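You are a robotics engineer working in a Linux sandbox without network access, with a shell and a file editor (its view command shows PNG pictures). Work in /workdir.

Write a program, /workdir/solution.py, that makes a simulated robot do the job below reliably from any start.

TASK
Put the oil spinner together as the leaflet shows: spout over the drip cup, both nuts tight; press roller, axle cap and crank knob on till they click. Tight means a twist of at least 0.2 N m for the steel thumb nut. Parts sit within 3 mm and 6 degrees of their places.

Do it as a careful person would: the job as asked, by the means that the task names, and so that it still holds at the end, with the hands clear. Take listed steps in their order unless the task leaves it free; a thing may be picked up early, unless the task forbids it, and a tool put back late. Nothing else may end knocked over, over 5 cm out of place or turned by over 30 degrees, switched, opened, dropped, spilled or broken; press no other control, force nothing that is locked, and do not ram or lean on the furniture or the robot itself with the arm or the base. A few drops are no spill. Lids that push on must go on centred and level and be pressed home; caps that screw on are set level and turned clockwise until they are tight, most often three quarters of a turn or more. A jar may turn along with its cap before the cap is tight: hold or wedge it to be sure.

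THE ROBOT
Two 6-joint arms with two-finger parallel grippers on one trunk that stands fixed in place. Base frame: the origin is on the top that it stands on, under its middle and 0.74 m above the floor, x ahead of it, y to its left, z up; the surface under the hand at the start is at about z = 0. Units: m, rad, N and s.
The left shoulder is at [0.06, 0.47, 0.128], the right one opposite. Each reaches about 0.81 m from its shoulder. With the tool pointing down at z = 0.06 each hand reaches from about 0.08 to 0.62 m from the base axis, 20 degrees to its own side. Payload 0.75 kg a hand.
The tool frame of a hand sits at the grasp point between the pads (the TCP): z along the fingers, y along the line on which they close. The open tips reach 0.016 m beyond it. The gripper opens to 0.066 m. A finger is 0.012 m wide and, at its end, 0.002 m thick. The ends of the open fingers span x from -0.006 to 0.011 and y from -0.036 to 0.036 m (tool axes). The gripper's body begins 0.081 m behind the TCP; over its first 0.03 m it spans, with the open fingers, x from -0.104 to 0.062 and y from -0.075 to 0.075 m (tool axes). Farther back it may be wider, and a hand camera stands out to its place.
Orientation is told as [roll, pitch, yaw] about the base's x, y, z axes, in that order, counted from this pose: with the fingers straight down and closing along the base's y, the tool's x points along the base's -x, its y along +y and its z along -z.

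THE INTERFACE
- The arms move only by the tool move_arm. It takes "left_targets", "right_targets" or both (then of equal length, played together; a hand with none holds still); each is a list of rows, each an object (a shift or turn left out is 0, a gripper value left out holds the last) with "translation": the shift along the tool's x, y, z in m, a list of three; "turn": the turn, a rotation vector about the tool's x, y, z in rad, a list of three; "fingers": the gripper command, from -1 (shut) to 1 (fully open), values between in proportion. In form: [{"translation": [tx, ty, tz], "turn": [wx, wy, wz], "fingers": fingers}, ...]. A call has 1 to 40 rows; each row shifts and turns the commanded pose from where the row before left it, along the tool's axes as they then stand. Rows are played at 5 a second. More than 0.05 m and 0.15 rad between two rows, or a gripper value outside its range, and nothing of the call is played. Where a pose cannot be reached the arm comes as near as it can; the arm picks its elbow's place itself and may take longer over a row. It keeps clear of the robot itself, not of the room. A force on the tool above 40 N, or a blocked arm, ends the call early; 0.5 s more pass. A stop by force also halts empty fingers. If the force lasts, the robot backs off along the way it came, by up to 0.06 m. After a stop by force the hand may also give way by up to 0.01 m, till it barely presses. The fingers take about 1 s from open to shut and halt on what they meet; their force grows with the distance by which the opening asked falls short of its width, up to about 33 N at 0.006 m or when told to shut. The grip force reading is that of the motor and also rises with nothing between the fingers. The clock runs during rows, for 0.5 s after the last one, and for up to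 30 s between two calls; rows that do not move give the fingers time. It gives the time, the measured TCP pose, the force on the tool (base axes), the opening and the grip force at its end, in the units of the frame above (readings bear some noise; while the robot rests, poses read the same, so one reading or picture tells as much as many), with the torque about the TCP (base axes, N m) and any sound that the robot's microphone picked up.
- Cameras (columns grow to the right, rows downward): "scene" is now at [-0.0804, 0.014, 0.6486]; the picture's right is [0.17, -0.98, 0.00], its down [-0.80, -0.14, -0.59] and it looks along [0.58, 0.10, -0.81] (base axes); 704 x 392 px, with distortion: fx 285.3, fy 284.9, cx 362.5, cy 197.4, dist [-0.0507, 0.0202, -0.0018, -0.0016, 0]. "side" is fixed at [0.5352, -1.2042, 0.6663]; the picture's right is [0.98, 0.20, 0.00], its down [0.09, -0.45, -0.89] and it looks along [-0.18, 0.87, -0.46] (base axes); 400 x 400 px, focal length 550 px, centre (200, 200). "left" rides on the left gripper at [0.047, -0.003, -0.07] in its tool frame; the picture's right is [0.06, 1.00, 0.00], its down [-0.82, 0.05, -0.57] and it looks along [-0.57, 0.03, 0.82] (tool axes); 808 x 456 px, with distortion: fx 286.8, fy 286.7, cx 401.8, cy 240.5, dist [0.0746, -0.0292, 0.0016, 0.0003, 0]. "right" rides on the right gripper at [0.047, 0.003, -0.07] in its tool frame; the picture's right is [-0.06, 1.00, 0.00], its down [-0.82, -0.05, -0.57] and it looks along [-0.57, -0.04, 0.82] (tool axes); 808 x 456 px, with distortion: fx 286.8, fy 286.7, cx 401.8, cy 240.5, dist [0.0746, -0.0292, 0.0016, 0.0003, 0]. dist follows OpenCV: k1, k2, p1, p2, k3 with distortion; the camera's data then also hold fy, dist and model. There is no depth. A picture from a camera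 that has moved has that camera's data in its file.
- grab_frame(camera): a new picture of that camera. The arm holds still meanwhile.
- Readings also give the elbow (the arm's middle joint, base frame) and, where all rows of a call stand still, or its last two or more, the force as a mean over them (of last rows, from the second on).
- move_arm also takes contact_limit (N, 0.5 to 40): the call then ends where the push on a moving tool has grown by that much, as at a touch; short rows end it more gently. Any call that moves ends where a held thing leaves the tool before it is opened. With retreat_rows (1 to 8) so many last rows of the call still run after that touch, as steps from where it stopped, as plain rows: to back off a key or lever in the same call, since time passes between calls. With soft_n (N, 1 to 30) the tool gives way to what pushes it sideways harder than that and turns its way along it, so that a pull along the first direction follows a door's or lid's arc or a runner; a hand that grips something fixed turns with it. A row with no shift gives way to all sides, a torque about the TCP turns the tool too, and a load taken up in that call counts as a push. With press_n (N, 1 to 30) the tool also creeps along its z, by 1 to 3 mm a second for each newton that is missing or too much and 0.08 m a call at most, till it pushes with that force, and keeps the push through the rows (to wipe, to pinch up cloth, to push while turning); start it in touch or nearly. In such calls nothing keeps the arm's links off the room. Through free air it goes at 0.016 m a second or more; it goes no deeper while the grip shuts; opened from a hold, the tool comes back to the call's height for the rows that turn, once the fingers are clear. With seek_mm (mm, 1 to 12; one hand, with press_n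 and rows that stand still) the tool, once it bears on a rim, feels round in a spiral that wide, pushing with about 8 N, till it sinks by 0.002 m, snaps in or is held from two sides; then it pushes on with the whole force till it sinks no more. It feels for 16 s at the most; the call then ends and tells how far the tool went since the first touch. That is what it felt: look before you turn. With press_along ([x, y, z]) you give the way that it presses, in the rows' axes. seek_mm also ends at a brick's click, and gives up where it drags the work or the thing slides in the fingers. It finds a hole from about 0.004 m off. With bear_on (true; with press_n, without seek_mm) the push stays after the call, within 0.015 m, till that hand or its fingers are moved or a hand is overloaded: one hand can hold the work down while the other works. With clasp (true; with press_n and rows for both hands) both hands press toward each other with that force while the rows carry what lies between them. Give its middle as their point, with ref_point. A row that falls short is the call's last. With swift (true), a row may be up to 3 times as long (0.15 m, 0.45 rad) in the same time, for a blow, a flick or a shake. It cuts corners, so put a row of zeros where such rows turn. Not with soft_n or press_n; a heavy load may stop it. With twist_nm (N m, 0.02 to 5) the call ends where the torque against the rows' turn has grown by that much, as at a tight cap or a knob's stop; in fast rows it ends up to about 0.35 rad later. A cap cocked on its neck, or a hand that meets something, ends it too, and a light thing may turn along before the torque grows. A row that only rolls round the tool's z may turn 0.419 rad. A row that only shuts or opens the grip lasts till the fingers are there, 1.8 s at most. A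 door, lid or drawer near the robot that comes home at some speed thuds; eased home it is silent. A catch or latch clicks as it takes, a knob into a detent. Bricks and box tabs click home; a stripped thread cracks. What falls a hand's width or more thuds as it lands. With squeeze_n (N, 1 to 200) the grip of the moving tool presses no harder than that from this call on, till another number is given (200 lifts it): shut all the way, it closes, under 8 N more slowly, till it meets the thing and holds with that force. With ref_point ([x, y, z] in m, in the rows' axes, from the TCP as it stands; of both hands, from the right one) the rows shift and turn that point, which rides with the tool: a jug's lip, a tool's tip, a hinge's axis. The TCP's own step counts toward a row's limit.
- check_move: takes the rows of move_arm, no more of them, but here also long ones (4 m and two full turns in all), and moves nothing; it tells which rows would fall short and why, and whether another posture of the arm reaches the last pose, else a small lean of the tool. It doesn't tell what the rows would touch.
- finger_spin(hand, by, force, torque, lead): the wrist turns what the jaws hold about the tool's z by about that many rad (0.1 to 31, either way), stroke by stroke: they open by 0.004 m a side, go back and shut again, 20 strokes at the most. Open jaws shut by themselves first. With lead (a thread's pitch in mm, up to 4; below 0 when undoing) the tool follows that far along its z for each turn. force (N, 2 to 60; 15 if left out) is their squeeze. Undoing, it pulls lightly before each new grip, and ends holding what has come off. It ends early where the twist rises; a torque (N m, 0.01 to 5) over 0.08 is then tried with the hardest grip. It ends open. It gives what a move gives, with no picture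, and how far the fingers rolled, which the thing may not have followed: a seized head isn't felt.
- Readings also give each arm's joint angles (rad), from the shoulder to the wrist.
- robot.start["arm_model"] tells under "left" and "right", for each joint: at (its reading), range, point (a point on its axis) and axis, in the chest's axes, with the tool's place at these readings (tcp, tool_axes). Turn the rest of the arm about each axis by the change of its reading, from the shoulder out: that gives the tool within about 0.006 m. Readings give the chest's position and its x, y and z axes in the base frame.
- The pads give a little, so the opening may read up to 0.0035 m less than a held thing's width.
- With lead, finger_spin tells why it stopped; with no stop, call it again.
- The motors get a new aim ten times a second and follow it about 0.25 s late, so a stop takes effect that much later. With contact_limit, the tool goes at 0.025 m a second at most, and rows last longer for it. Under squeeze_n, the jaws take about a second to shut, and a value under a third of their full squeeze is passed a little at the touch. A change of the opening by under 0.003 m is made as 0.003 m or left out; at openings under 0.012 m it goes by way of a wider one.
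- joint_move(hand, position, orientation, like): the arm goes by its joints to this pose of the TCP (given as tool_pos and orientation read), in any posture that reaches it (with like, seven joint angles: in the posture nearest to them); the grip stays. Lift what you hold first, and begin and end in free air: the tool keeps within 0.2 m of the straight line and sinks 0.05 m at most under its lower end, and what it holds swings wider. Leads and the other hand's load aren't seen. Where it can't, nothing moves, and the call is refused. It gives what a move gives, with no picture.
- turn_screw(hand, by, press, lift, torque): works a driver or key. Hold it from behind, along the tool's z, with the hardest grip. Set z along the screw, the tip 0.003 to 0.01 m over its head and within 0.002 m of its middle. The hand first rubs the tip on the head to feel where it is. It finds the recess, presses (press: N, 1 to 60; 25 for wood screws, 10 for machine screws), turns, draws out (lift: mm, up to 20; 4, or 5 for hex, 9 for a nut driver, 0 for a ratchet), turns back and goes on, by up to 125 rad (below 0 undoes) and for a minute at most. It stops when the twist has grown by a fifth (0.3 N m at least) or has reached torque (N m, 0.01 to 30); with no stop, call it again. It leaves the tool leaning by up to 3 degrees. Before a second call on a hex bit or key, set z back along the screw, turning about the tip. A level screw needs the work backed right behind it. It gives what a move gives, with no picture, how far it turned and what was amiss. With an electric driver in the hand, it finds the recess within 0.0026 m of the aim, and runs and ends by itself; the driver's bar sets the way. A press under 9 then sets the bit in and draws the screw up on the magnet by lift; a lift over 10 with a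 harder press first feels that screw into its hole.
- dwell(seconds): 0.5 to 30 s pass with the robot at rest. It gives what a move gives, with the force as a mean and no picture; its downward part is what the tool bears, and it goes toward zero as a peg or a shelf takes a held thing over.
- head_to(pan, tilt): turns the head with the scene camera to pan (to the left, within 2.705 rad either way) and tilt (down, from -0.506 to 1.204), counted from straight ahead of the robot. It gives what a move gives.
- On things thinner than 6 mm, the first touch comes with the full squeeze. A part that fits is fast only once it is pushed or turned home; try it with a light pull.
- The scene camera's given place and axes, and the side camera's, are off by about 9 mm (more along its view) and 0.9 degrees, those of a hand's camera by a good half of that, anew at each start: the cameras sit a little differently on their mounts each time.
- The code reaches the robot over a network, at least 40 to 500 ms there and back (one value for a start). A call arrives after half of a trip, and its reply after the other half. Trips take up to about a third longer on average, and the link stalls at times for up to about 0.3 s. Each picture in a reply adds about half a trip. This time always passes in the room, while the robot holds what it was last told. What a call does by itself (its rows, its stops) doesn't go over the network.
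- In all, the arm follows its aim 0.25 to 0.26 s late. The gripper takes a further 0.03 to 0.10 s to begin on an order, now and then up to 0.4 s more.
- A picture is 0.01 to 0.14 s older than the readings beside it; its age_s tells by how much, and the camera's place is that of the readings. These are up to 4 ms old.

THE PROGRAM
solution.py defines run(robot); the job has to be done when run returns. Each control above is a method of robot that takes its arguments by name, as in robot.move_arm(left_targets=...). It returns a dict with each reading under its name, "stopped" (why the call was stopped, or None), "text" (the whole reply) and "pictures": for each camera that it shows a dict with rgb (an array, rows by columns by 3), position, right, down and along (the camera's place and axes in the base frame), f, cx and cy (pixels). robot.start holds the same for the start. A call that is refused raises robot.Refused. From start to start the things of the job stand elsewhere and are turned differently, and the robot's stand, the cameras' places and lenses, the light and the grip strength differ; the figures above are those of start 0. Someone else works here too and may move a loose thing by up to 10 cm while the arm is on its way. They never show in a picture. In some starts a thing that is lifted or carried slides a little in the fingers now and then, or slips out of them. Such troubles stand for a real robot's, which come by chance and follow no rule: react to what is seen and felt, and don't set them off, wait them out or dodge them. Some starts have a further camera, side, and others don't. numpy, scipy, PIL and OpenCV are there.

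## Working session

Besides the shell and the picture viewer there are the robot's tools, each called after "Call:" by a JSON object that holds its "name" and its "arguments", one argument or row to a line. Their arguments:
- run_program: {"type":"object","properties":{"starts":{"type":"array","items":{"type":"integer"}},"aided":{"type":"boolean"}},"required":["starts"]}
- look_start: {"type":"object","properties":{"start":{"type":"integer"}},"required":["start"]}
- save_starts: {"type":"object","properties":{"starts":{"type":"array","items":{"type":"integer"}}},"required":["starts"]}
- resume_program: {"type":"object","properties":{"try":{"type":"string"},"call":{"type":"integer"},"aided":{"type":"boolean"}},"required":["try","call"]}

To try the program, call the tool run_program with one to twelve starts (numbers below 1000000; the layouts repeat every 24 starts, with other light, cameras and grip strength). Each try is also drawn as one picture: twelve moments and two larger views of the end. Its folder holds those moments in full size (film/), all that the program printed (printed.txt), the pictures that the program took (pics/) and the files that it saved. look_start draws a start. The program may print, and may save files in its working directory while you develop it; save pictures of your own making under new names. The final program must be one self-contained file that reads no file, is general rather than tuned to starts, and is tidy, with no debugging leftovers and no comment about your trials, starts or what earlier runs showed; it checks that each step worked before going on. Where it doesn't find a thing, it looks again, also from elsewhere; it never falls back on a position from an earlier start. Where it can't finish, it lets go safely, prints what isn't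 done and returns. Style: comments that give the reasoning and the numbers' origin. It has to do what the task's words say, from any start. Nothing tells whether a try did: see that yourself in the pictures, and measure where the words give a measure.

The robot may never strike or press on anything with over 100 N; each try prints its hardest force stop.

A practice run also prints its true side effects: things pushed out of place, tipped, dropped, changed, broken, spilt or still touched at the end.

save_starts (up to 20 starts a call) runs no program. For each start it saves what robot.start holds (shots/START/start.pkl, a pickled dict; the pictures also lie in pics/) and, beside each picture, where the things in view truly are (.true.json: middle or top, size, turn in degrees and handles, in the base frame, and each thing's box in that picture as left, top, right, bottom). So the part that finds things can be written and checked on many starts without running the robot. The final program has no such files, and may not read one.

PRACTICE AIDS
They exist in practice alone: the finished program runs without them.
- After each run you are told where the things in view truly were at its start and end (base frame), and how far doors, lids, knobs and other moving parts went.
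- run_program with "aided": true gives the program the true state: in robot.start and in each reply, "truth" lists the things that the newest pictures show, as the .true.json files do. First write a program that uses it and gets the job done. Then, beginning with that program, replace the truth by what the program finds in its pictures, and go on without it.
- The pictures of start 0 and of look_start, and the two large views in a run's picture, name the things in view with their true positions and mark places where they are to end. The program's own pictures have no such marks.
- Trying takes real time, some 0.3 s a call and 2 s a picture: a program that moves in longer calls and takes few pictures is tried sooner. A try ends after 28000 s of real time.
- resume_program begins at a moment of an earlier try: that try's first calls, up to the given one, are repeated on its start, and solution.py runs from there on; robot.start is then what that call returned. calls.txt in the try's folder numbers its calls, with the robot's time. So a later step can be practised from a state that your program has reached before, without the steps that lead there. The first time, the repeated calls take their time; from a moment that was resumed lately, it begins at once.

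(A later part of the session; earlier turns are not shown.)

```bash
cd /workdir; cat src/c_vision.py
```

```text
# ---------------------------------------------------------------- pictures

# The outline of a finger as the hand's camera sees it (tool frame, mm, y outwards from the pad), fitted to
# pictures at several openings: its far edge, its tip and its near edge.
FINGER_EDGES = np.array([[(-3.6, 0.5, 9.3), (-21.2, 5.4, -38.8)],
                         [(9.3, 0.0, 14.8), (3.3, 0.0, 14.75)],
                         [(15.3, 17.7, -21.3), (7.6, 0.5, 17.4)]])

# Brightness and two colour differences.
OPPONENTS = np.float32([[1 / 3, 1, 0.5], [1 / 3, -1, 0.5], [1 / 3, 0, -1]])


def finger_edges(opening, side):
    return (FINGER_EDGES + [0, opening / MM / 2, 0]) * [1, side, 1]


class View:
    """One picture. pose is the camera's frame in the room; a hand's camera also has a mount and fingers in view."""

    def __init__(self, picture, opening=None):
        self.rgb = cv2.GaussianBlur(picture["rgb"].astype(np.float32), (0, 0), 0.7)
        self.tones = np.sqrt(self.rgb + 10) @ OPPONENTS    # the root evens out the grain of dark and light places
        self.size = np.array(self.rgb.shape[1::-1])
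        self.focal = np.array([picture["f"], picture.get("fy", picture["f"])])
        self.centre = np.array([picture["cx"], picture["cy"]])
        self.distortion = picture.get("dist", np.zeros(5))
        axes = Rotation.from_matrix(np.column_stack([picture["right"], picture["down"], picture["along"]]))
        self.read = self.pose = frame(axes.as_matrix(), picture["position"])
        self.opening, self.mount = opening, None

    def project(self, points):
        """Pixels of points in the camera's frame."""
        depth = np.maximum(points[..., Z], MM)
        x, y = np.clip(points[..., X] / depth, -2.2, 2.2), np.clip(points[..., Y] / depth, -1.4, 1.4)
        k1, k2, p1, p2, k3 = self.distortion
        r2 = np.minimum(x * x + y * y, 3.2)    # beyond the picture's corners the polynomial would fold back
        gain = 1 + r2 * (k1 + r2 * (k2 + r2 * k3))
        return self.centre + self.focal * np.stack([x * gain + 2 * p1 * x * y + p2 * (r2 + 2 * x * x),
                                                    y * gain + p1 * (r2 + 2 * y * y) + 2 * p2 * x * y], -1)

    def shows(self, points):
        """Which points (camera's frame) lie within the picture and not behind the fingers."""
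        pixels = self.project(points)
        seen = (points[..., Z] > 0.02) & (pixels > 5).all(-1) & (pixels < self.size - 6).all(-1)
        if self.mount is not None:
            rays = unit(points @ self.mount[:3, :3].T)
            for side in (-1, 1):
                edges = finger_edges(self.opening, side) * MM - self.mount[:3, 3]
                normals = unit(np.cross(edges[:, 0], edges[:, 1]))
                normals *= np.sign(normals @ edges[[2, 0, 0], [0, 1, 1]].T).diagonal()[:, None]
                seen &= (rays @ normals.T < -0.012).any(-1)    # 0.012 rad is some three pixels
            # The fingers' roots come into view from the sides as they shut.
            wide = (self.opening / 2 + 7 * MM) / (19 * MM)
            seen &= (rays[..., X] > -0.42 * rays[..., Z]) | (abs(rays[..., Y]) < wide * rays[..., Z])
        return seen

    def sample(self, image, pixels):
        flat = pixels.reshape(-1, 2).astype(np.float32)
        padded = np.resize(flat, (len(flat) // 1024 + 1, 1024, 2))    # remap takes 32767 rows or columns at most
        values = cv2.remap(image, padded, None, cv2.INTER_LINEAR, borderMode=cv2.BORDER_REPLICATE)
        return values.reshape((-1,) + image.shape[2:])[:len(flat)].reshape(pixels.shape[:-1] + image.shape[2:])

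    def outline(self, body, pose, others=None):
        """The body's edges that show: points (room), their pixels and the edges' normals in the picture."""
        eye = self.pose[:3, 3]
        density = 0.4 * self.focal[0] / max(length(eye - pose[:3, 3]), 0.08)    # a point every 2.5 pixels
        points, tangents = body.outline(apply(inv(pose), eye), density)
        points, tangents = apply(pose, points), tangents @ pose[:3, :3].T
        back = inv(self.pose)
        seen = self.shows(apply(back, points))
        if others is not None:
            seen[seen] = ~others.hides(eye, points[seen])
        pixels = self.project(apply(back, points[seen]))
        along = unit(self.project(apply(back, points[seen] + 1e-4 * tangents[seen])) - pixels)
        return points[seen], pixels, np.c_[along[:, Y], -along[:, X]]

    def edges_near(self, pixels, normals, reach):
        """How far along each normal the likeliest edge lies (pixels), and how strong it is (0 to 1)."""
        steps = np.arange(-reach - 1, reach + 1.01, 0.5)
        across = pixels[:, None] + steps[:, None] * normals[:, None]
        along = np.c_[-normals[:, Y], normals[:, X]][:, None]
        profile = sum(self.sample(self.tones, across + k * along) for k in (-1, 0, 1)) / 3
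        slope = length(profile[:, 4:] - profile[:, :-4])
        before, here, after, steps = slope[:, :-2], slope[:, 1:-1], slope[:, 2:], steps[3:-3]
        peak = (here > before) & (here >= after) & (here > 0.25)    # the grain stays under 0.25
        merit = peak * np.sqrt(np.minimum(here, 2.5)) * np.exp(-0.5 * (steps / (0.6 * reach)) ** 2)
        best = np.arange(len(pixels)), merit.argmax(1)
        summit = 0.25 * (before - after)[best] / np.minimum((before + after - 2 * here)[best], -1e-6)
        return np.where(peak[best], steps[best[1]] + summit, 0), peak[best] * np.minimum(here[best] / 1.5, 1)

    def best_motion(self, body, pose, motions, others=None, image=None, blur=1.0):
        """The pose after that one of the motions (room) which brings the body's outline onto the most contrast."""
        points, _, normals = self.outline(body, pose, others)
        if len(points) < 6:
            return pose
        keep = slice(None, None, len(points) // 200 + 1)
        points, offset = points[keep], 1.5 * blur * normals[keep]
        image = cv2.GaussianBlur(self.tones if image is None else image, (0, 0), blur)
        merit = []
        for some in np.array_split(motions, len(motions) // 1000 + 1):
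            pixels = self.project(apply(inv(self.pose) @ some, points))
            change = self.sample(image, pixels + offset) - self.sample(image, pixels - offset)
            merit.append(np.minimum(length(change.reshape(change.shape[:2] + (-1,))), 1.5).mean(1))
        return motions[np.concatenate(merit).argmax()] @ pose


@dataclass
class Fit:
    pose: np.ndarray
    support: float        # the share of the outline that lies on an edge of the picture
    count: int            # the points of the outline that show
    weight: np.ndarray    # 6 x 6, how firmly the picture holds the pose (inverse covariance)


def fit(views, body, pose, spread, others=None, reach=6, expected=None, pivot=None):
    """Moves the body until its outline lies on the edges in the pictures.

    spread (three turns in degrees, three shifts in mm, in the pivot's frame) tells how far it may be from the
    expected pose; reach is how many pixels its outline may be off at first.
    """
    expected = pose if expected is None else expected
    pivot = shift(*expected[:3, 3]) if pivot is None else pivot
    prior = np.diag(1 / (np.array(spread) * np.repeat([DEG, MM], 3)) ** 2)
    for reach in [r for r in (12, 9, 6, 4) if r <= reach] + [3, 2, 2]:
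        rates, gaps, strengths = [], [], []
        for view in views:
            points, pixels, normals = view.outline(body, pose, others)
            gap, strength = view.edges_near(pixels, normals, reach)
            seen = inv(view.pose)
            pull = np.column_stack([((view.project(apply(seen, points + 1e-5 * axis)) - pixels) * normals).sum(1)
                                    for axis in pivot[:3, :3].T]) / 1e-5
            rates.append(np.c_[np.cross(apply(inv(pivot), points), pull), pull])
            gaps.append(gap)
            strengths.append(strength)
        rate, gap, strength = np.vstack(rates), np.concatenate(gaps), np.concatenate(strengths)
        if len(gap) < 6:
            return Fit(expected, 0.0, 0, np.zeros((6, 6)))
        strayed, step = step_of(inv(pivot) @ pose @ inv(expected) @ pivot), np.zeros(6)
        for _ in range(5):
            # Points on another edge count for little; neighbours err alike, so each is trusted to a pixel only.
            trust = strength / (1 + ((gap - rate @ step) / (0.17 * reach)) ** 2)
            weight = rate.T @ (trust[:, None] * rate)
            step = np.linalg.solve(weight + prior, rate.T @ (trust * gap) - prior @ strayed)
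        pose = pivot @ nudge(step) @ inv(pivot) @ pose
    return Fit(pose, np.mean((abs(gap - rate @ step) < 0.7) & (strength > 0)), len(gap), weight)
```

```bash
cd /workdir; cat src/e_arm.py
```

```text
# ---------------------------------------------------------------- the arms

# Link lengths from robot.start["arm_model"]. The joint angles used here are zero with the arm stretched out
# level; the limits are the model's, a little narrowed.
UPPER_ARM, FOREARM, HAND = 0.3059, 0.3, 0.1998
FLANGE = spin(Y, 90 * DEG)
LOWEST = np.array([-2.9, -3.1, 0.0, -2.0, 0.25, -2.9])
HIGHEST = np.array([2.9, -0.25, 2.8, 2.0, 2.1, 2.9])
STRETCH = 0.595                 # shoulder to wrist; at the full 0.606 the elbow would have no control left
DOWNWARD = spin(Y, 180 * DEG)   # the tool at orientation zero
FULL_OPENING = 66 * MM

# A joint comes to rest short of its aim: by its friction, either way, and by its sag. Both were measured over
# many moves, in degrees, as a constant and a share for each N m that the arm's own weight puts on the joint.
FRICTION = np.array([[0.16, 0.53, 0.44, 0.1, 0.22, 0.14], [0, 0.08, 0, 0, 0, 0]]) * DEG
SAG = np.array([[0, 0.18, 0.41, 0, 0, 0], [0, 0.15, 0, 0.66, 0.28, 0]]) * DEG


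def links(angles):
    """The frames of elbow, wrist and tool, from the shoulder."""
    q = np.moveaxis(angles, -1, 0)
    elbow = spin(Z, q[0]) @ spin(Y, q[1]) @ shift(UPPER_ARM)
    wrist = elbow @ spin(Y, q[2]) @ shift(FOREARM)
    return elbow, wrist, wrist @ spin(X, q[3]) @ spin(Y, q[4]) @ spin(X, q[5]) @ shift(HAND) @ FLANGE


def angles_for(tool):
    """Joint angles, elbow up, for tool frames given from the shoulder, and the stretch that they take."""
    wrist = tool[..., :3, 3] - HAND * tool[..., :3, Z]
    stretch = length(wrist)
    far = np.clip(stretch, 0.02, UPPER_ARM + FOREARM - 1e-6)
    swing = np.arctan2(wrist[..., Y], wrist[..., X])
    lift = -np.arcsin(wrist[..., Z] / stretch) - np.arccos((UPPER_ARM**2 + far**2 - FOREARM**2) / (2 * UPPER_ARM * far))
    bend = np.arccos((far**2 - UPPER_ARM**2 - FOREARM**2) / (2 * UPPER_ARM * FOREARM))
    rest = spin(Y, -lift - bend) @ spin(Z, -swing) @ tool @ FLANGE.T
    return np.stack([swing, lift, bend, np.arctan2(rest[..., 1, 0], -rest[..., 2, 0]),
                     np.arccos(np.clip(rest[..., 0, 0], -1, 1)), np.arctan2(rest[..., 0, 1], rest[..., 0, 2])], -1), stretch


def burden(angles):
    """The moments (N m) of the arm's weight that matter, taking 8, 9 and 9 N for upper arm, forearm and hand."""
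    elbow, wrist, tool = links(angles)
    hand = 9 * 0.4 * (tool - wrist)[..., :3, 3]
    arm = 8.5 * elbow[..., :3, 3] + 13.5 * wrist[..., :3, 3] + hand
    axes = (elbow[..., :3, Y], wrist[..., :3, X], (wrist @ spin(X, angles[..., 3]))[..., :3, Y])
    result = np.zeros(angles.shape)
    for joint, axis, lever in zip((1, 3, 4), axes, (arm, hand, hand)):
        result[..., joint] = axis[..., Y] * lever[..., X] - axis[..., X] * lever[..., Y]
    return result


def eased(count):
    """Shares of a way for so many rows, starting and ending gently."""
    speed = np.minimum(np.minimum(np.arange(count), np.arange(count)[::-1]) + 0.5, 2.0)
    return np.cumsum(speed) / speed.sum()


def rows_for(way, turn, pace):
    """How many eased rows a move of that length and turn takes at this share of the greatest speed."""
    return int(np.ceil(max(way / 0.04, turn / 0.12) / pace + 1.5))


class Link:
    """The line to the robot, with its latest readings."""

    def __init__(self, robot):
        self.robot, self.reply = robot, robot.start

    def call(self, control, **arguments):
        self.reply = getattr(self.robot, control)(**arguments)
        return self.reply

    def picture(self, camera):
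        return self.robot.grab_frame(camera=camera)["pictures"][camera]


class Arm:
    """One arm. angles are the joints as read; pose is where the tool truly is, given the measured errors."""

    def __init__(self, link, side):
        self.link, self.side = link, side
        start = link.robot.start
        self.shoulder = shift(*np.add(start["chest position"], start["arm_model"][side]["point"][1]))
        self.read_mount = inv(self.read_pose) @ View(start["pictures"][side]).read
        self.set_errors(np.zeros(18))
        self.aim = self.read_pose       # the commanded pose, from which the rows count
        self.bias = np.zeros(6)         # what the friction model leaves unexplained, such as a load's sag
        self.moves = 0                  # free moves since the load last changed
        self.held = None

    def set_errors(self, errors):
        """The errors of the shoulder's frame, of the six joints' zeros and of the camera's mount."""
        self.errors, self.zeros = errors, errors[6:12]
        self.root, self.mount = self.shoulder @ nudge(errors[:6]), self.read_mount @ nudge(errors[12:])

    def reading(self, name):
        return self.link.reply[f"{self.side}_{name}"]

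    @property
    def read_pose(self):
        return frame(Rotation.from_euler("xyz", self.reading("orientation")).as_matrix(),
                     self.reading("tool_pos")) @ DOWNWARD

    @property
    def angles(self):
        return angles_for(inv(self.shoulder) @ self.read_pose)[0]

    @property
    def pose(self):
        return self.pose_at(self.angles)

    @property
    def opening(self):
        return self.reading("grip_width")

    def pose_at(self, angles):
        return self.root @ links(angles + self.zeros)[2]

    def solve(self, poses):
        """The joint angles for true poses, and the spare reach (m), which is negative where there are none."""
        angles, stretch = angles_for(inv(self.root) @ poses)
        angles = angles - self.zeros
        return angles, np.where(((angles > LOWEST) & (angles < HIGHEST)).all(-1), STRETCH - stretch, -1.0)

    def look(self):
        view = View(self.link.picture(self.side), self.opening)
        view.angles = angles_for(inv(self.shoulder) @ view.read @ inv(self.read_mount))[0]
        self.place_view(view)
        return view

    def place_view(self, view):
        view.mount, view.tool = self.mount, self.pose_at(view.angles)
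        view.pose = view.tool @ self.mount

    def take_aim(self):
        """Makes the commanded pose a known one; only in free air."""
        self.aim = self.read_pose
        self.link.call("joint_move", hand=self.side, position=list(self.reading("tool_pos")),
                       orientation=list(self.reading("orientation")))

    def send(self, aims, opening=None, rest=1, **options):
        """Plays rows through the commanded poses, then holds still for some rows."""
        rows = []
        for aim in aims:
            step = step_of(inv(self.aim) @ aim)
            count = int(max(length(step[:3]) / 0.145, length(step[3:]) / 0.048)) + 1    # a row's limits
            for k in range(count):
                row = step_of(inv(nudge(step * k / count)) @ nudge(step * (k + 1) / count))
                rows.append({"translation": row[3:].tolist(), "turn": row[:3].tolist()})
            self.aim = aim
        rows += [{"translation": [0.0, 0.0, 0.0]} for _ in range(rest)]
        if opening is not None:
            rows[0]["fingers"] = float(np.clip(2 * opening / FULL_OPENING - 1, -1, 1))
        for first in range(0, len(rows), 40):
            reply = self.link.call("move_arm", **{f"{self.side}_targets": rows[first:first + 40]}, **options)
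            if reply["stopped"]:
                self.aim = self.read_pose
                break
        return reply

    def lead(self, angles, way):
        """The aim's lead over joints that move forward (way 1) or back (-1), or that are to stay put (0)."""
        moments = burden(angles)
        return way * (FRICTION[0] + FRICTION[1] * moments) - SAG[0] - SAG[1] * moments + self.bias

    def drive(self, path, free=True, **options):
        """Moves the joints through the rows of the path. Only moves in free air teach about friction."""
        path = np.atleast_2d(path)
        steps = np.diff(np.vstack([self.angles, path]), axis=0)
        way = np.sign(steps) * (abs(steps) > 1e-5)
        for k in range(1, len(way)):
            way[k] = np.where(way[k] == 0, way[k - 1], way[k])
        reply = self.send(self.shoulder @ links(path + self.lead(path, way))[2], **options)
        if reply["stopped"]:
            if free:
                raise Mishap(reply["stopped"])
        elif free:
            # Each call's aim is off by about a millimetre at random, so a miss is believed only in part.
            self.bias += max(1 / (self.moves + 1.5), 0.25) * abs(way[-1]) * np.clip(path[-1] - self.angles, -DEG, DEG)
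            self.moves += 1
        return reply

    def swept(self, stations, pace=1.0):
        """The rows of a path that runs straight, in joint angles, from station to station."""
        rows = []
        for start, end in zip(stations, stations[1:]):
            poses = self.pose_at(np.linspace(start, end, 9))
            steps = step_of(inv(poses[:-1]) @ poses[1:])
            count = rows_for(length(steps[:, 3:]).sum(), length(steps[:, :3]).sum(), pace)
            rows.append(start + eased(count)[:, None] * (end - start))
        return np.vstack(rows)

    def straight(self, goal, pace=0.5, start=None):
        """The rows of a path on which the tool runs straight to the goal."""
        start = self.pose if start is None else start
        step = step_of(inv(start) @ goal)
        shares = eased(rows_for(length(step[3:]), length(step[:3]), pace))
        return self.solve(np.array([start @ nudge(share * step) for share in shares]))[0]

    def glide(self, goal, pace=0.5, **options):
        return self.drive(self.straight(goal, pace), **options)

    def rates(self, point):
        """How the tool turns and how a point of it (room) moves with each joint: 6 x 6."""
        moved = self.pose_at(self.angles + 1e-5 * np.eye(6)) @ inv(self.pose)
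        return step_of(shift(*-point) @ moved @ shift(*point)).T / 1e-5

    def settle(self, goal, point, tolerance=0.5 * MM, turn=2 * DEG):
        """Brings a point of the tool (its frame) to its place in the goal pose; gives the sideways miss.

        Turning the shoulder or the elbow back means crossing up to 20 mm of slack, so the last millimetres are
        made with the swing and the wrist, at the price of a fraction of a degree in lean.
        """
        allowed = np.array([0.8 * DEG, 0.8 * DEG, turn, tolerance, tolerance, 2 * MM])
        for attempt in range(7):
            here = apply(self.pose, point)
            miss = step_of(shift(*-here) @ goal @ inv(self.pose) @ shift(*here))
            if attempt == 6 or (length(miss[3:5]) < tolerance and (abs(miss) < allowed).all()):
                return length(miss[3:5])
            rates = self.rates(here) / allowed[:, None]
            for joints in ([0, 4], [0, 4, 5], [0, 3, 4, 5], [0, 1, 3, 4, 5], [0, 1, 2, 3, 4, 5]):
                step = np.zeros(6)
                step[joints] = np.linalg.lstsq(rates[:, joints], miss / allowed, rcond=None)[0]
                if abs(rates @ step - miss / allowed).max() < 0.85:
                    break
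            self.drive(self.angles + np.where(abs(step) > 0.02 * DEG, step, 0))

    def grip(self, opening, **options):
        return self.send([], opening, **options)
```

```bash
cd /workdir; cat src/f_plan.py src/g_bench.py
```

```text
# ---------------------------------------------------------------- room to move

class Hull:
    """A convex piece of the hand or its load, in the tool's frame."""

    def __init__(self, corners):
        self.corners = corners
        self.planes = np.unique(ConvexHull(corners).equations.round(6), axis=0).astype(np.float32)

    @classmethod
    def tapered(cls, *sections):
        """From cross-sections (z, x from, x to, y from, y to), in mm."""
        return cls(np.array([(x, y, z) for z, *sides in sections for x, y in box(*sides)]) * MM)

    @classmethod
    def round_load(cls, part, grip):
        """An upright prism round a part, which sits at grip in the tool's frame."""
        plan = part.body.cloud[:, :2]
        plan = np.unique(plan[(plan @ ring(1, 0, 16)[0][:, :2].T).argmax(0)], axis=0)
        return cls(apply(grip, np.vstack([np.c_[plan, np.full(len(plan), z)] for z in (0, part.height)])))

    def distance(self, points):
        return (points @ self.planes[:, :3].T + self.planes[:, 3]).max(-1)


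# From the gripper's given sizes and its pictures. A finger's y counts outwards from its pad.
FINGERTIP = Hull.tapered((15.5, -2, 11.5, 0, 2.5), (-32, -22, 22, 0, 24))
FINGER_ROOT = Hull.tapered((-32, -22, 22, 0, 24), (-48, -28, 40, 0, 42), (-81, -38, 55, 0, 42))
GRIPPER = [Hull.tapered((-81, -45, 62, -75, 75), (-125, -45, 62, -75, 75)),       # rail
           Hull.tapered((-81, -104, -30, -30, 30), (-150, -104, -30, -30, 30)),   # the bracket beside it
           Hull.tapered((-125, -45, 45, -45, 45), (-240, -45, 45, -45, 45))]      # wrist
FOREARM_RADIUS = 40 * MM
FAR_ENOUGH = 30 * MM    # gaps are not told apart beyond this
SLIM = 4 * MM           # the fingertips' place is known that much better than the rest of the hand's

# The robot's own standing parts, measured in the pictures: the mast, which leans back, and the arms' feet.
ROBOT = Body(Tube(52, 0, 85), Tube(32, 60, 400, turn=spin(Y, -20 * DEG), at=(20, 0, 0)),
             *[Tube(radius, 0, top, at=(60, y, 0)) for y in (-470, 470) for radius, top in ((105, 12), (68, 170))])


def hand_gap(poses, opening, points, load=None):
    """The least distance from the hand, and its load, to any of the points, for each tool pose."""
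    hulls = [FINGERTIP, FINGER_ROOT, *GRIPPER] + ([load] if load else [])
    corners = np.vstack([hull.corners for hull in hulls] + [(0, -0.075, 0)])
    low, high = corners.min(0) - FAR_ENOUGH, corners.max(0) + FAR_ENOUGH
    gaps = np.full(len(poses), FAR_ENOUGH)
    for first in range(0, len(poses), 32):
        some = poses[first:first + 32]
        bounds = apply(some, corners).reshape(-1, 3)
        near = points[((points > bounds.min(0) - FAR_ENOUGH) & (points < bounds.max(0) + FAR_ENOUGH)).all(1)]
        local = apply(inv(some), near).astype(np.float32)
        inside = ((local > low) & (local < high)).all(-1)
        local = local[inside]
        mirrored = np.c_[local[:, X], abs(local[:, Y]) - np.float32(opening / 2), local[:, Z]]
        distances = np.full(inside.shape, FAR_ENOUGH)
        distances[inside] = np.min([FINGERTIP.distance(mirrored) + SLIM, FINGER_ROOT.distance(mirrored)]
                                   + [hull.distance(local) for hull in hulls[2:]], axis=0)
        gaps[first:first + 32] = distances.min(1, initial=FAR_ENOUGH)
    return gaps


def hand_corners(opening, load=None):
    """The corners of the fingertips, and those of all the rest."""
    tips, roots = (np.vstack([(hull.corners + [0, opening / 2, 0]) * [1, side, 1] for side in (-1, 1)])
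                   for hull in (FINGERTIP, FINGER_ROOT))
    return tips, np.vstack([roots] + [hull.corners for hull in GRIPPER + ([load] if load else [])])


class Room:
    """What the hands have to keep clear of: points on things, the table and the wall behind the leaflet."""

    def __init__(self, clouds, wall):
        self.points, self.wall = np.vstack(clouds), wall
        self.tall = self.points[self.points[:, Z] > 0.08]

    @cached_property
    def plan(self):
        return cKDTree(self.points[self.points[:, Z] < 0.15, :2])

    def gap(self, arm, angles, opening, load=None):
        """The distance to things and the wall, and the height of the lowest corner, for each set of angles."""
        elbow, wrist, tool = (arm.root @ pose for pose in links(angles + arm.zeros))
        tips, rest = (apply(tool, corners) for corners in hand_corners(opening, load))
        gaps = np.minimum(hand_gap(tool, opening, self.points, load),
                          self.wall - np.maximum(tips[..., X].max(1), rest[..., X].max(1)))
        forearm = np.linspace(elbow[:, :3, 3], wrist[:, :3, 3], 8)[2:]
        gaps = np.minimum(gaps, self.tall_tree.query(forearm, distance_upper_bound=0.08)[0].min(0) - FOREARM_RADIUS)
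        return gaps, np.minimum(tips[..., Z].min(1) + SLIM, rest[..., Z].min(1))

    @cached_property
    def tall_tree(self):
        return cKDTree(self.tall)

    def way(self, arm, goal, opening, load=None):
        """Stations (joint angles) of a short, free way to the goal, or None."""
        ends = np.array([arm.angles, goal])
        end_places = arm.pose_at(ends)[:, :3, 3]

        def leeway(angles):
            gaps, heights = self.gap(arm, angles, opening, load)
            return np.minimum(gaps, heights / 3)    # well above the table, where a small part may lie unseen

        def detours(end):
            pose = arm.pose_at(end)
            inward = unit((arm.root[:3, 3] - pose[:3, 3]) * [1, 1, 0])
            rise, pull = grid([0, 0.03, 0.06, 0.1, 0.15, 0.2], [0, 0.04, 0.09, 0.16])
            angles, spare = arm.solve(shift(pull * inward[X], pull * inward[Y], rise) @ pose)
            return [end] + list(angles[1:][spare[1:] > 0])

        def travel(start, end):
            return length((end - start) * [0.4, 0.4, 0.3, 0.15, 0.15, 0.08])

        def free(start, end):
            key = start.tobytes() + end.tobytes()
            if key not in known:
                angles = np.linspace(start, end, int(travel(start, end) / 0.012) + 2)
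                # The arm trails its path by up to 10 mm; near the ends it goes slowly and may pass closer.
                from_ends = length(arm.pose_at(angles)[:, None, :3, 3] - end_places)
                known[key] = (leeway(angles) >= np.minimum((at_ends - 2 * MM + 0.1 * from_ends).min(1), 18 * MM)).all()
            return known[key]

        known, at_ends = {}, leeway(ends)
        ways = [(ends[0], up, down, ends[1]) for up in detours(ends[0]) for down in detours(ends[1])]
        for stations in sorted(ways, key=lambda way: sum(map(travel, way, way[1:]))):
            if free(*stations[:2]) and free(*stations[2:]) and free(*stations[1:3]):
                return [stations[0]] + [b for a, b in zip(stations, stations[1:]) if travel(a, b) > 0]
        return None


# ---------------------------------------------------------------- grips and routes

TILTS = np.array([-40, -30, -20, -10, 0, 8, 15, 22, 30, 37, 45, 55]) * DEG   # positive lowers the camera's side
SIDE_TILTS = np.r_[70:181:15, 195:311:15] * DEG
PLAY = 7 * MM       # between each open pad and the part
REGRIP = 10.0       # the price of setting a part down and taking it again; the other prices count against it


def open_for(part):
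    return min(part.width * MM + 2 * PLAY, FULL_OPENING)


def pad_of(part):
    """The point of the tool that comes to lie between the pads on the part: 4 mm up from the fingertips."""
    return np.array([part.pad, 0, 11.5]) * MM


def lift_for(part):
    """From the grip up to where the fingertips are well above the part."""
    return max(part.height - part.floor * MM + 35 * MM, 55 * MM)


def grasps_of(part):
    """Tool frames in the part's frame, grips by tilts, and which of them the part's own shape allows."""
    tilts = TILTS if part.rests == (UPRIGHT,) else np.r_[TILTS, SIDE_TILTS]
    hands = spin(Y, -tilts) @ DOWNWARD @ shift(*-pad_of(part))
    tips = apply(hands, FINGERTIP.corners[FINGERTIP.corners[:, Z] > 0])[..., Z]
    heights = np.select([np.cos(tilts) > 0.5, np.cos(tilts) < -0.5],
                        [part.floor * MM - tips.min(1), part.height - part.floor * MM - tips.max(1)], part.height / 2)
    x, y, heading = np.array(part.grips).T
    grasps = (shift(x * MM, y * MM) @ spin(Z, heading))[:, None] @ shift(z=heights) @ hands
    allowed = hand_gap(grasps.reshape(-1, 4, 4), open_for(part), part.body.cloud) > SLIM + 0.5 * MM
    return grasps, allowed.reshape(grasps.shape[:2])


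@dataclass
class Move:
    arm: Arm
    grasp: np.ndarray    # the tool in the part's frame as it is taken
    target: np.ndarray   # where the part is brought
    final: bool


class Router:
    """Finds the cheapest chain of grips that takes a part from where it lies to its goal.

    Each stop has a price for each arm and grasp: for lean, stretch and nearness to other things. A move costs
    the prices at both its ends. Nearness is slow to work out, so it is added only for stops that get chosen.
    """

    def __init__(self, arms, room, part):
        self.arms, self.room, self.part = arms, room, part
        self.grasps, self.allowed = grasps_of(part)

    def reach_prices(self, arm, poses, lift, lean_price=1.0):
        tools = poses[:, None, None] @ self.grasps
        prices = np.full(tools.shape[:3], np.inf)
        usable = self.allowed & (abs(tools[..., Z, Y]) < 0.12) & (tools[..., Z, Z] < -0.5)
        tools = tools[usable]
        tilt = np.arctan2(-tools[:, Z, X], -tools[:, Z, Z]) / DEG
        (angles, spare), spare_above = arm.solve(tools), arm.solve(shift(z=lift) @ tools)[1]
        spare = np.minimum(spare, spare_above)
        tips, rest = (apply(tools, corners)[..., Z].min(1) for corners in hand_corners(open_for(self.part)))
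        price = (lean_price * (0.02 * abs(tilt) + 0.04 * np.maximum(-tilt, 0)) + 0.5 * angles[:, 3] ** 2
                 + 0.15 * angles[:, 5] ** 2 + 60 * np.maximum(25 * MM - spare, 0))
        prices[usable] = np.where((spare > 0) & (tips > 0.5 * MM) & (rest > 6 * MM), price, np.inf)
        return prices

    def nearness_prices(self, arm, pose, lift, prices):
        """Prices raised by how near the open hand comes to other things on its way down."""
        usable = np.isfinite(prices)
        gaps = np.full(usable.sum(), FAR_ENOUGH)
        for rise in span(0, lift, 35 * MM):
            left = gaps > 6 * MM
            if left.any():
                angles = arm.solve(shift(z=rise) @ pose @ self.grasps[usable][left])[0]
                gaps[left] = np.minimum(gaps[left], self.room.gap(arm, angles, open_for(self.part))[0])
        prices = prices.copy()
        prices[usable] += np.where(gaps > 6 * MM, 4 * np.maximum((22 * MM - gaps) / (16 * MM), 0) ** 2, np.inf)
        return prices

    def spots(self):
        """Free places on the table for the part, each with its price, the roomiest ones first."""
        part, found = self.part, []
        x, y = grid(span(0.09, 0.45, 0.03), span(-0.39, 0.39, 0.03))
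        for lean in part.rests[:2]:
            plan = apply(part.resting(lean), part.body.cloud)[:, :2]
            plan = plan[ConvexHull(plan).vertices]
            plan = np.vstack([np.linspace(a, b, 1 + int(length(b - a) / 0.02), endpoint=False)
                              for a, b in zip(plan, np.roll(plan, 1, 0))] + [(0, 0)])
            for yaw in [0] if part.is_round and lean == UPRIGHT else HEADINGS[::2]:
                stands = shift(x, y) @ spin(Z, yaw)
                room = self.room.plan.query(apply(stands, np.c_[plan, np.zeros(len(plan))])[..., :2])[0].min(1)
                price = 30 * np.maximum(0.07 - room, 0)
                chosen = []
                for k in np.argsort(price + 0.1 * abs(y)):
                    apart = 0.04 if part.is_round and lean == UPRIGHT else 0.08
                    if room[k] > 18 * MM and all(np.hypot(x[k] - x[j], y[k] - y[j]) > apart for j in chosen):
                        chosen.append(k)
                found += [(stands[k] @ part.resting(lean), price[k]) for k in chosen]
        return found

    def first_move(self, pose, goal, goal_lift, lean_price=1.5, direct=True):
        """The first move of the cheapest chain, or None. Without direct the chain has a stop on the table."""
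        stops, lifts = [pose, goal], [lift_for(self.part), goal_lift]
        prices = np.array([[self.reach_prices(arm, stop[None], lift, lean)[0] for arm in self.arms]
                           for stop, lift, lean in zip(stops, lifts, (1.0, lean_price))])
        checked = np.zeros((2, len(self.arms)), bool)
        chain, total = self.cheapest(stops, lifts, prices, checked, 1) if direct else (None, np.inf)
        if total > REGRIP + 2:
            spots = self.spots()
            if spots:
                poses, extra = np.array([spot for spot, _ in spots]), np.array([price for _, price in spots])
                more = np.stack([self.reach_prices(arm, poses, lifts[0]) for arm in self.arms], 1)
                prices = np.concatenate([prices, more + extra[:, None, None, None]])
                checked = np.vstack([checked, np.zeros((len(spots), len(self.arms)), bool)])
                other, other_total = self.cheapest(stops + list(poses), lifts + [lifts[0]] * len(spots), prices, checked, 3)
                if other_total < total:
                    chain, stops = other, stops + list(poses)
        if chain is None:
            return None
        arm, kind, stop = chain[0]
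        grip, tilt = ((prices[0, arm, :, kind].argmin(), kind) if self.part.is_round
                      else np.unravel_index(kind, self.allowed.shape))
        return Move(self.arms[arm], self.grasps[grip, tilt], stops[stop], stop == 1)

    def cheapest(self, stops, lifts, prices, checked, most):
        """The cheapest chain of one move (most is 1) or of two up to most: [(arm, kind of grasp, stop)], price."""
        while True:
            # A round part may be put down at another heading, so only the tilt has to match at both ends.
            by_kind = prices.min(2) if self.part.is_round else prices.reshape(prices.shape[:2] + (-1,))
            by_kind = (by_kind + 0.5 * ~checked[..., None]).reshape(len(stops), -1)
            reached, history, best = np.r_[0, np.full(len(stops) - 1, np.inf)], [], (np.inf, 0)
            for count in range(1, most + 1):
                taken = reached[:, None] + by_kind
                put = taken.min(0) + by_kind
                history.append((taken.argmin(0), put.argmin(1)))
                reached = put.min(1)
                if (count > 1 or most == 1) and reached[1] < best[0]:
                    best = (reached[1], count)
                reached[:2] = np.inf
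                reached += REGRIP
            if best[1] == 0:
                return None, np.inf
            chain, stop, unchecked = [], 1, set()
            for source, way in history[best[1] - 1::-1]:
                arm, kind = divmod(way[stop], by_kind.shape[1] // len(self.arms))
                chain.insert(0, (arm, kind, stop))
                unchecked |= {(end, arm) for end in (stop, source[way[stop]]) if not checked[end, arm]}
                stop = source[way[stop]]
            if not unchecked:
                return chain, best[0]
            for stop, arm in unchecked:
                prices[stop, arm] = self.nearness_prices(self.arms[arm], stops[stop], lifts[stop], prices[stop, arm])
                checked[stop, arm] = True

    def best_heading(self, arm, pose, grip, lift):
        """The pose, turned about its own axis as suits the arm that holds the part at grip (tool frame)."""
        self.grasps, self.allowed = (spin(Z, HEADINGS) @ inv(grip))[:, None], np.ones((len(HEADINGS), 1), bool)
        prices = self.nearness_prices(arm, pose, lift, self.reach_prices(arm, pose[None], lift)[0])[:, 0]
        return pose @ spin(Z, HEADINGS[prices.argmin()]) if np.isfinite(prices.min()) else None


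# ---------------------------------------------------------------- the bench

# How far off the arms may be, from the robot's description: the shoulder's frame, the joints' zeros, the camera.
ERROR_SPREAD = np.repeat([0.3 * DEG, 4 * MM, 2.5 * DEG, 2.5 * DEG, 0.6 * DEG, 5 * MM], 3)
SIGHT = unit(np.array([-0.36, 0, 0.93]))    # tool frame: the middle of what the open fingers leave in view
CALIBRATION_VIEWS = 8


@dataclass(eq=False)
class Thing:
    part: Part
    pose: np.ndarray        # in the room while it is loose, in the base's frame once it is fitted
    merit: float = 1.0      # how well the pictures bear it out
    oriented: bool = True   # false while the drum's spout or a lying part's hole has not been seen


def whitener(weight, turn, place):
    """Scales a pose's error to unit size, given a fit's weight and what no picture can better."""
    floor = np.diag(np.repeat([turn, place], 3) ** 2)
    return np.linalg.cholesky(np.linalg.inv(np.linalg.inv(weight + np.eye(6)) + floor)).T


class Bench:
    """The robot at its table, and what is known of the things on it."""

    def __init__(self, robot):
        self.link = Link(robot)
        self.arms = [Arm(self.link, side) for side in ("left", "right")]
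        self.base = self.leaflet = None
        self.loose, self.fitted = [], []
        self.scene_error = EYE
        self.robot_cloud = ROBOT.surface(12 * MM)

    def things(self, without=None):
        """Bodies and poses (room) of all that is on the table."""
        return ([(BASE, self.base)] + [(t.part.body, self.base @ t.pose) for t in self.fitted if t is not without]
                + [(t.part.body, t.pose) for t in self.loose if t is not without])

    def room(self, without=None, more=()):
        clouds = [apply(pose, body.cloud) for body, pose in self.things(without) + list(more)]
        return Room(clouds + [self.robot_cloud, apply(self.leaflet, LEAFLET.surface(15 * MM))],
                    apply(self.leaflet, (LEAFLET_DEPTH, 0, 0))[X])

    # ------------------------------------------------------------ getting about

    def home(self, arm):
        """Joint angles at which the arm is out of the other's way and hides nothing from the head."""
        return arm.solve(arm.root @ shift(0.2, 0, 0.19) @ DOWNWARD)[0]

    def travel(self, arm, goal, opening=None):
        """Takes the hand, and what it holds, to the joint angles by a free way; the other arm makes room first."""
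        for other in self.arms:
            if other is not arm and abs(other.angles - self.home(other)).max() > 10 * DEG:
                self.follow_way(other, self.home(other))
        self.follow_way(arm, goal, opening)

    def follow_way(self, arm, goal, opening=None):
        load = arm.held and Hull.round_load(arm.held.part, arm.held.pose)
        stations = self.room().way(arm, goal, max(arm.opening, opening or 0), load)
        if stations is None:
            raise Mishap(f"no free way for the {arm.side} hand")
        if len(stations) > 1:
            arm.drive(arm.swept(stations, 0.7 if load else 1.0), opening=opening)

    def viewpoints(self, arm, point, distances, height=0.0):
        """Free joint angles from which the hand's camera has the point in the clear, and the camera's places."""
        bearing = np.arctan2(*(point - arm.root[:3, 3])[1::-1])
        heading, tilt, roll, distance = grid(bearing + span(-120, 120, 20) * DEG, span(-30, 45, 15) * DEG,
                                             span(-30, 30, 15) * DEG, distances)
        hands = spin(Z, heading) @ spin(Y, -tilt) @ spin(X, roll) @ DOWNWARD
        eyes = point - distance[:, None] * (hands[:, :3, :3] @ SIGHT)
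        hands[:, :3, 3] = eyes - hands[:, :3, :3] @ arm.mount[:3, 3]
        angles, spare = arm.solve(hands)
        usable = (spare > 10 * MM) & (abs(angles[:, 3]) < 1.0) & (hands[:, Z, 3] > height)
        gaps, heights = self.room().gap(arm, angles[usable], FULL_OPENING)
        usable[usable] = (gaps > FAR_ENOUGH - MM) & (heights > 50 * MM)
        return angles[usable], eyes[usable]

    # ------------------------------------------------------------ the arms' errors

    def sight_fingers(self, arm):
        """Where the fingers are, seen from the hand's camera; this tells how the camera sits on the hand."""
        view = arm.look()
        view.pose, view.mount = arm.mount, None
        fingers = Body(*[Wire(*edge) for side in (-1, 1) for edge in finger_edges(view.opening, side)])
        roll, x, y, z = grid(span(-2, 2, 1) * DEG, *[span(-9, 9, 1.5) * MM] * 3)
        found = fit([view], fingers, view.best_motion(fingers, EYE, shift(x, y, z) @ spin(Z, roll), blur=1.5),
                    (2, 2, 2, 10, 10, 10), reach=9, pivot=EYE)
        return [(inv(view.pose) @ found.pose, whitener(found.weight, 0.05 * DEG, 0.15 * MM))] * int(found.support > 0.6)

    def sight_base(self, view, doubt):
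        """The base as the view shows it, when the camera may point wrong by doubt (degrees)."""
        green = view.tones[..., 2] - 1.5 * view.tones[..., 1]
        pitch, yaw, roll = grid(*[span(-doubt, doubt, 0.8) * DEG] * 2, span(-doubt / 2, doubt / 2, 2) * DEG)
        motions = view.pose @ spin(X, pitch) @ spin(Y, yaw) @ spin(Z, roll) @ inv(view.pose)
        return fit([view], BASE, view.best_motion(BASE, self.base, motions, image=green, blur=2), (5, 5, 5, 30, 30, 30), reach=12)

    def calibrate(self):
        """Measures both arms' errors and the base's place by looking at the base from many postures."""
        fingers, sights, views = {arm: [] for arm in self.arms}, {arm: [] for arm in self.arms}, []
        for arm in self.arms:
            for opening in (25 * MM, FULL_OPENING):
                arm.grip(opening)
                fingers[arm] += self.sight_fingers(arm)
                self.solve_errors(fingers, sights)
        for arm in self.arms:
            # High enough to clear the posts (168 mm) even with the errors still unknown.
            angles, _ = self.viewpoints(arm, apply(self.base, (0, -0.03, 0.04)), (0.27, 0.36), height=0.22)
            chosen = [angles[length(angles - angles.mean(0)).argmin()]]
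            while len(chosen) < CALIBRATION_VIEWS + 4:    # unlike postures, and some to spare
                chosen.append(angles[length((angles[:, None] - chosen) * [2, 2, 1.5, 1, 1, 0.5]).min(1).argmax()])
            spare = chosen[CALIBRATION_VIEWS:]
            for goal in chosen[:1] + sorted(chosen[1:CALIBRATION_VIEWS], key=lambda goal: goal[5]) + spare:
                if len(sights[arm]) < CALIBRATION_VIEWS:
                    self.travel(arm, goal)
                    view = arm.look()
                    found = self.sight_base(view, (12, 7, 4)[min(len(sights[arm]), 2)])
                    note("sight", arm.side, found.support, found.count, step_of(inv(self.base) @ found.pose) / np.repeat([DEG, MM], 3))
                    if found.support > 0.5 and found.count > 100:
                        sights[arm].append((view.angles, inv(view.pose) @ found.pose, whitener(found.weight, 0.07 * DEG, 0.4 * MM)))
                        self.solve_errors(fingers, sights)
                    views.append((arm, view))
            if len(sights[arm]) < CALIBRATION_VIEWS - 3:
                raise Mishap(f"the {arm.side} hand's camera does not make out the base")
        for arm, view in views:
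            arm.place_view(view)
        return [view for _, view in views]

    def solve_errors(self, fingers, sights):
        """The arms' errors and the base's place on the table that explain all sights best."""
        def misfit(values):
            base = shift(*values[:2]) @ spin(Z, values[2])
            result = [(values[:3] - start[:3]) / [0.1, 0.1, 0.3]]
            for arm, errors in zip(self.arms, values[3:].reshape(2, -1)):
                arm.set_errors(errors)
                result += [errors / ERROR_SPREAD] + [scale @ step_of(arm.mount @ seen) for seen, scale in fingers[arm]]
                if sights[arm]:
                    angles, seen, scale = map(np.array, zip(*sights[arm]))
                    stray = step_of(about(-base[:3, 3], arm.pose_at(angles) @ arm.mount @ seen @ inv(base)))
                    result.append((scale @ stray[..., None]).ravel())
            return np.concatenate(result)

        start = np.r_[self.base[:2, 3], yaw_of(self.base), self.arms[0].errors, self.arms[1].errors]
        values = least_squares(misfit, start, loss="soft_l1", f_scale=2, x_scale=0.01, max_nfev=30).x
        note("solve", np.sqrt(np.mean(misfit(values) ** 2)))
        misfit(values)
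        self.base = shift(*values[:2]) @ spin(Z, values[2])

    def look_at(self, arm, point, distances=(0.3,)):
        """A view of the point from as nearly above as the arm can manage, or None."""
        angles, eyes = self.viewpoints(arm, point, distances)
        if not len(angles):
            return None
        price = -2 * unit(eyes - point)[:, Z] + 0.15 * length(angles - arm.angles) + 0.2 * length(angles[:, 3::2])
        self.travel(arm, angles[price.argmin()], FULL_OPENING)
        return arm.look()
```

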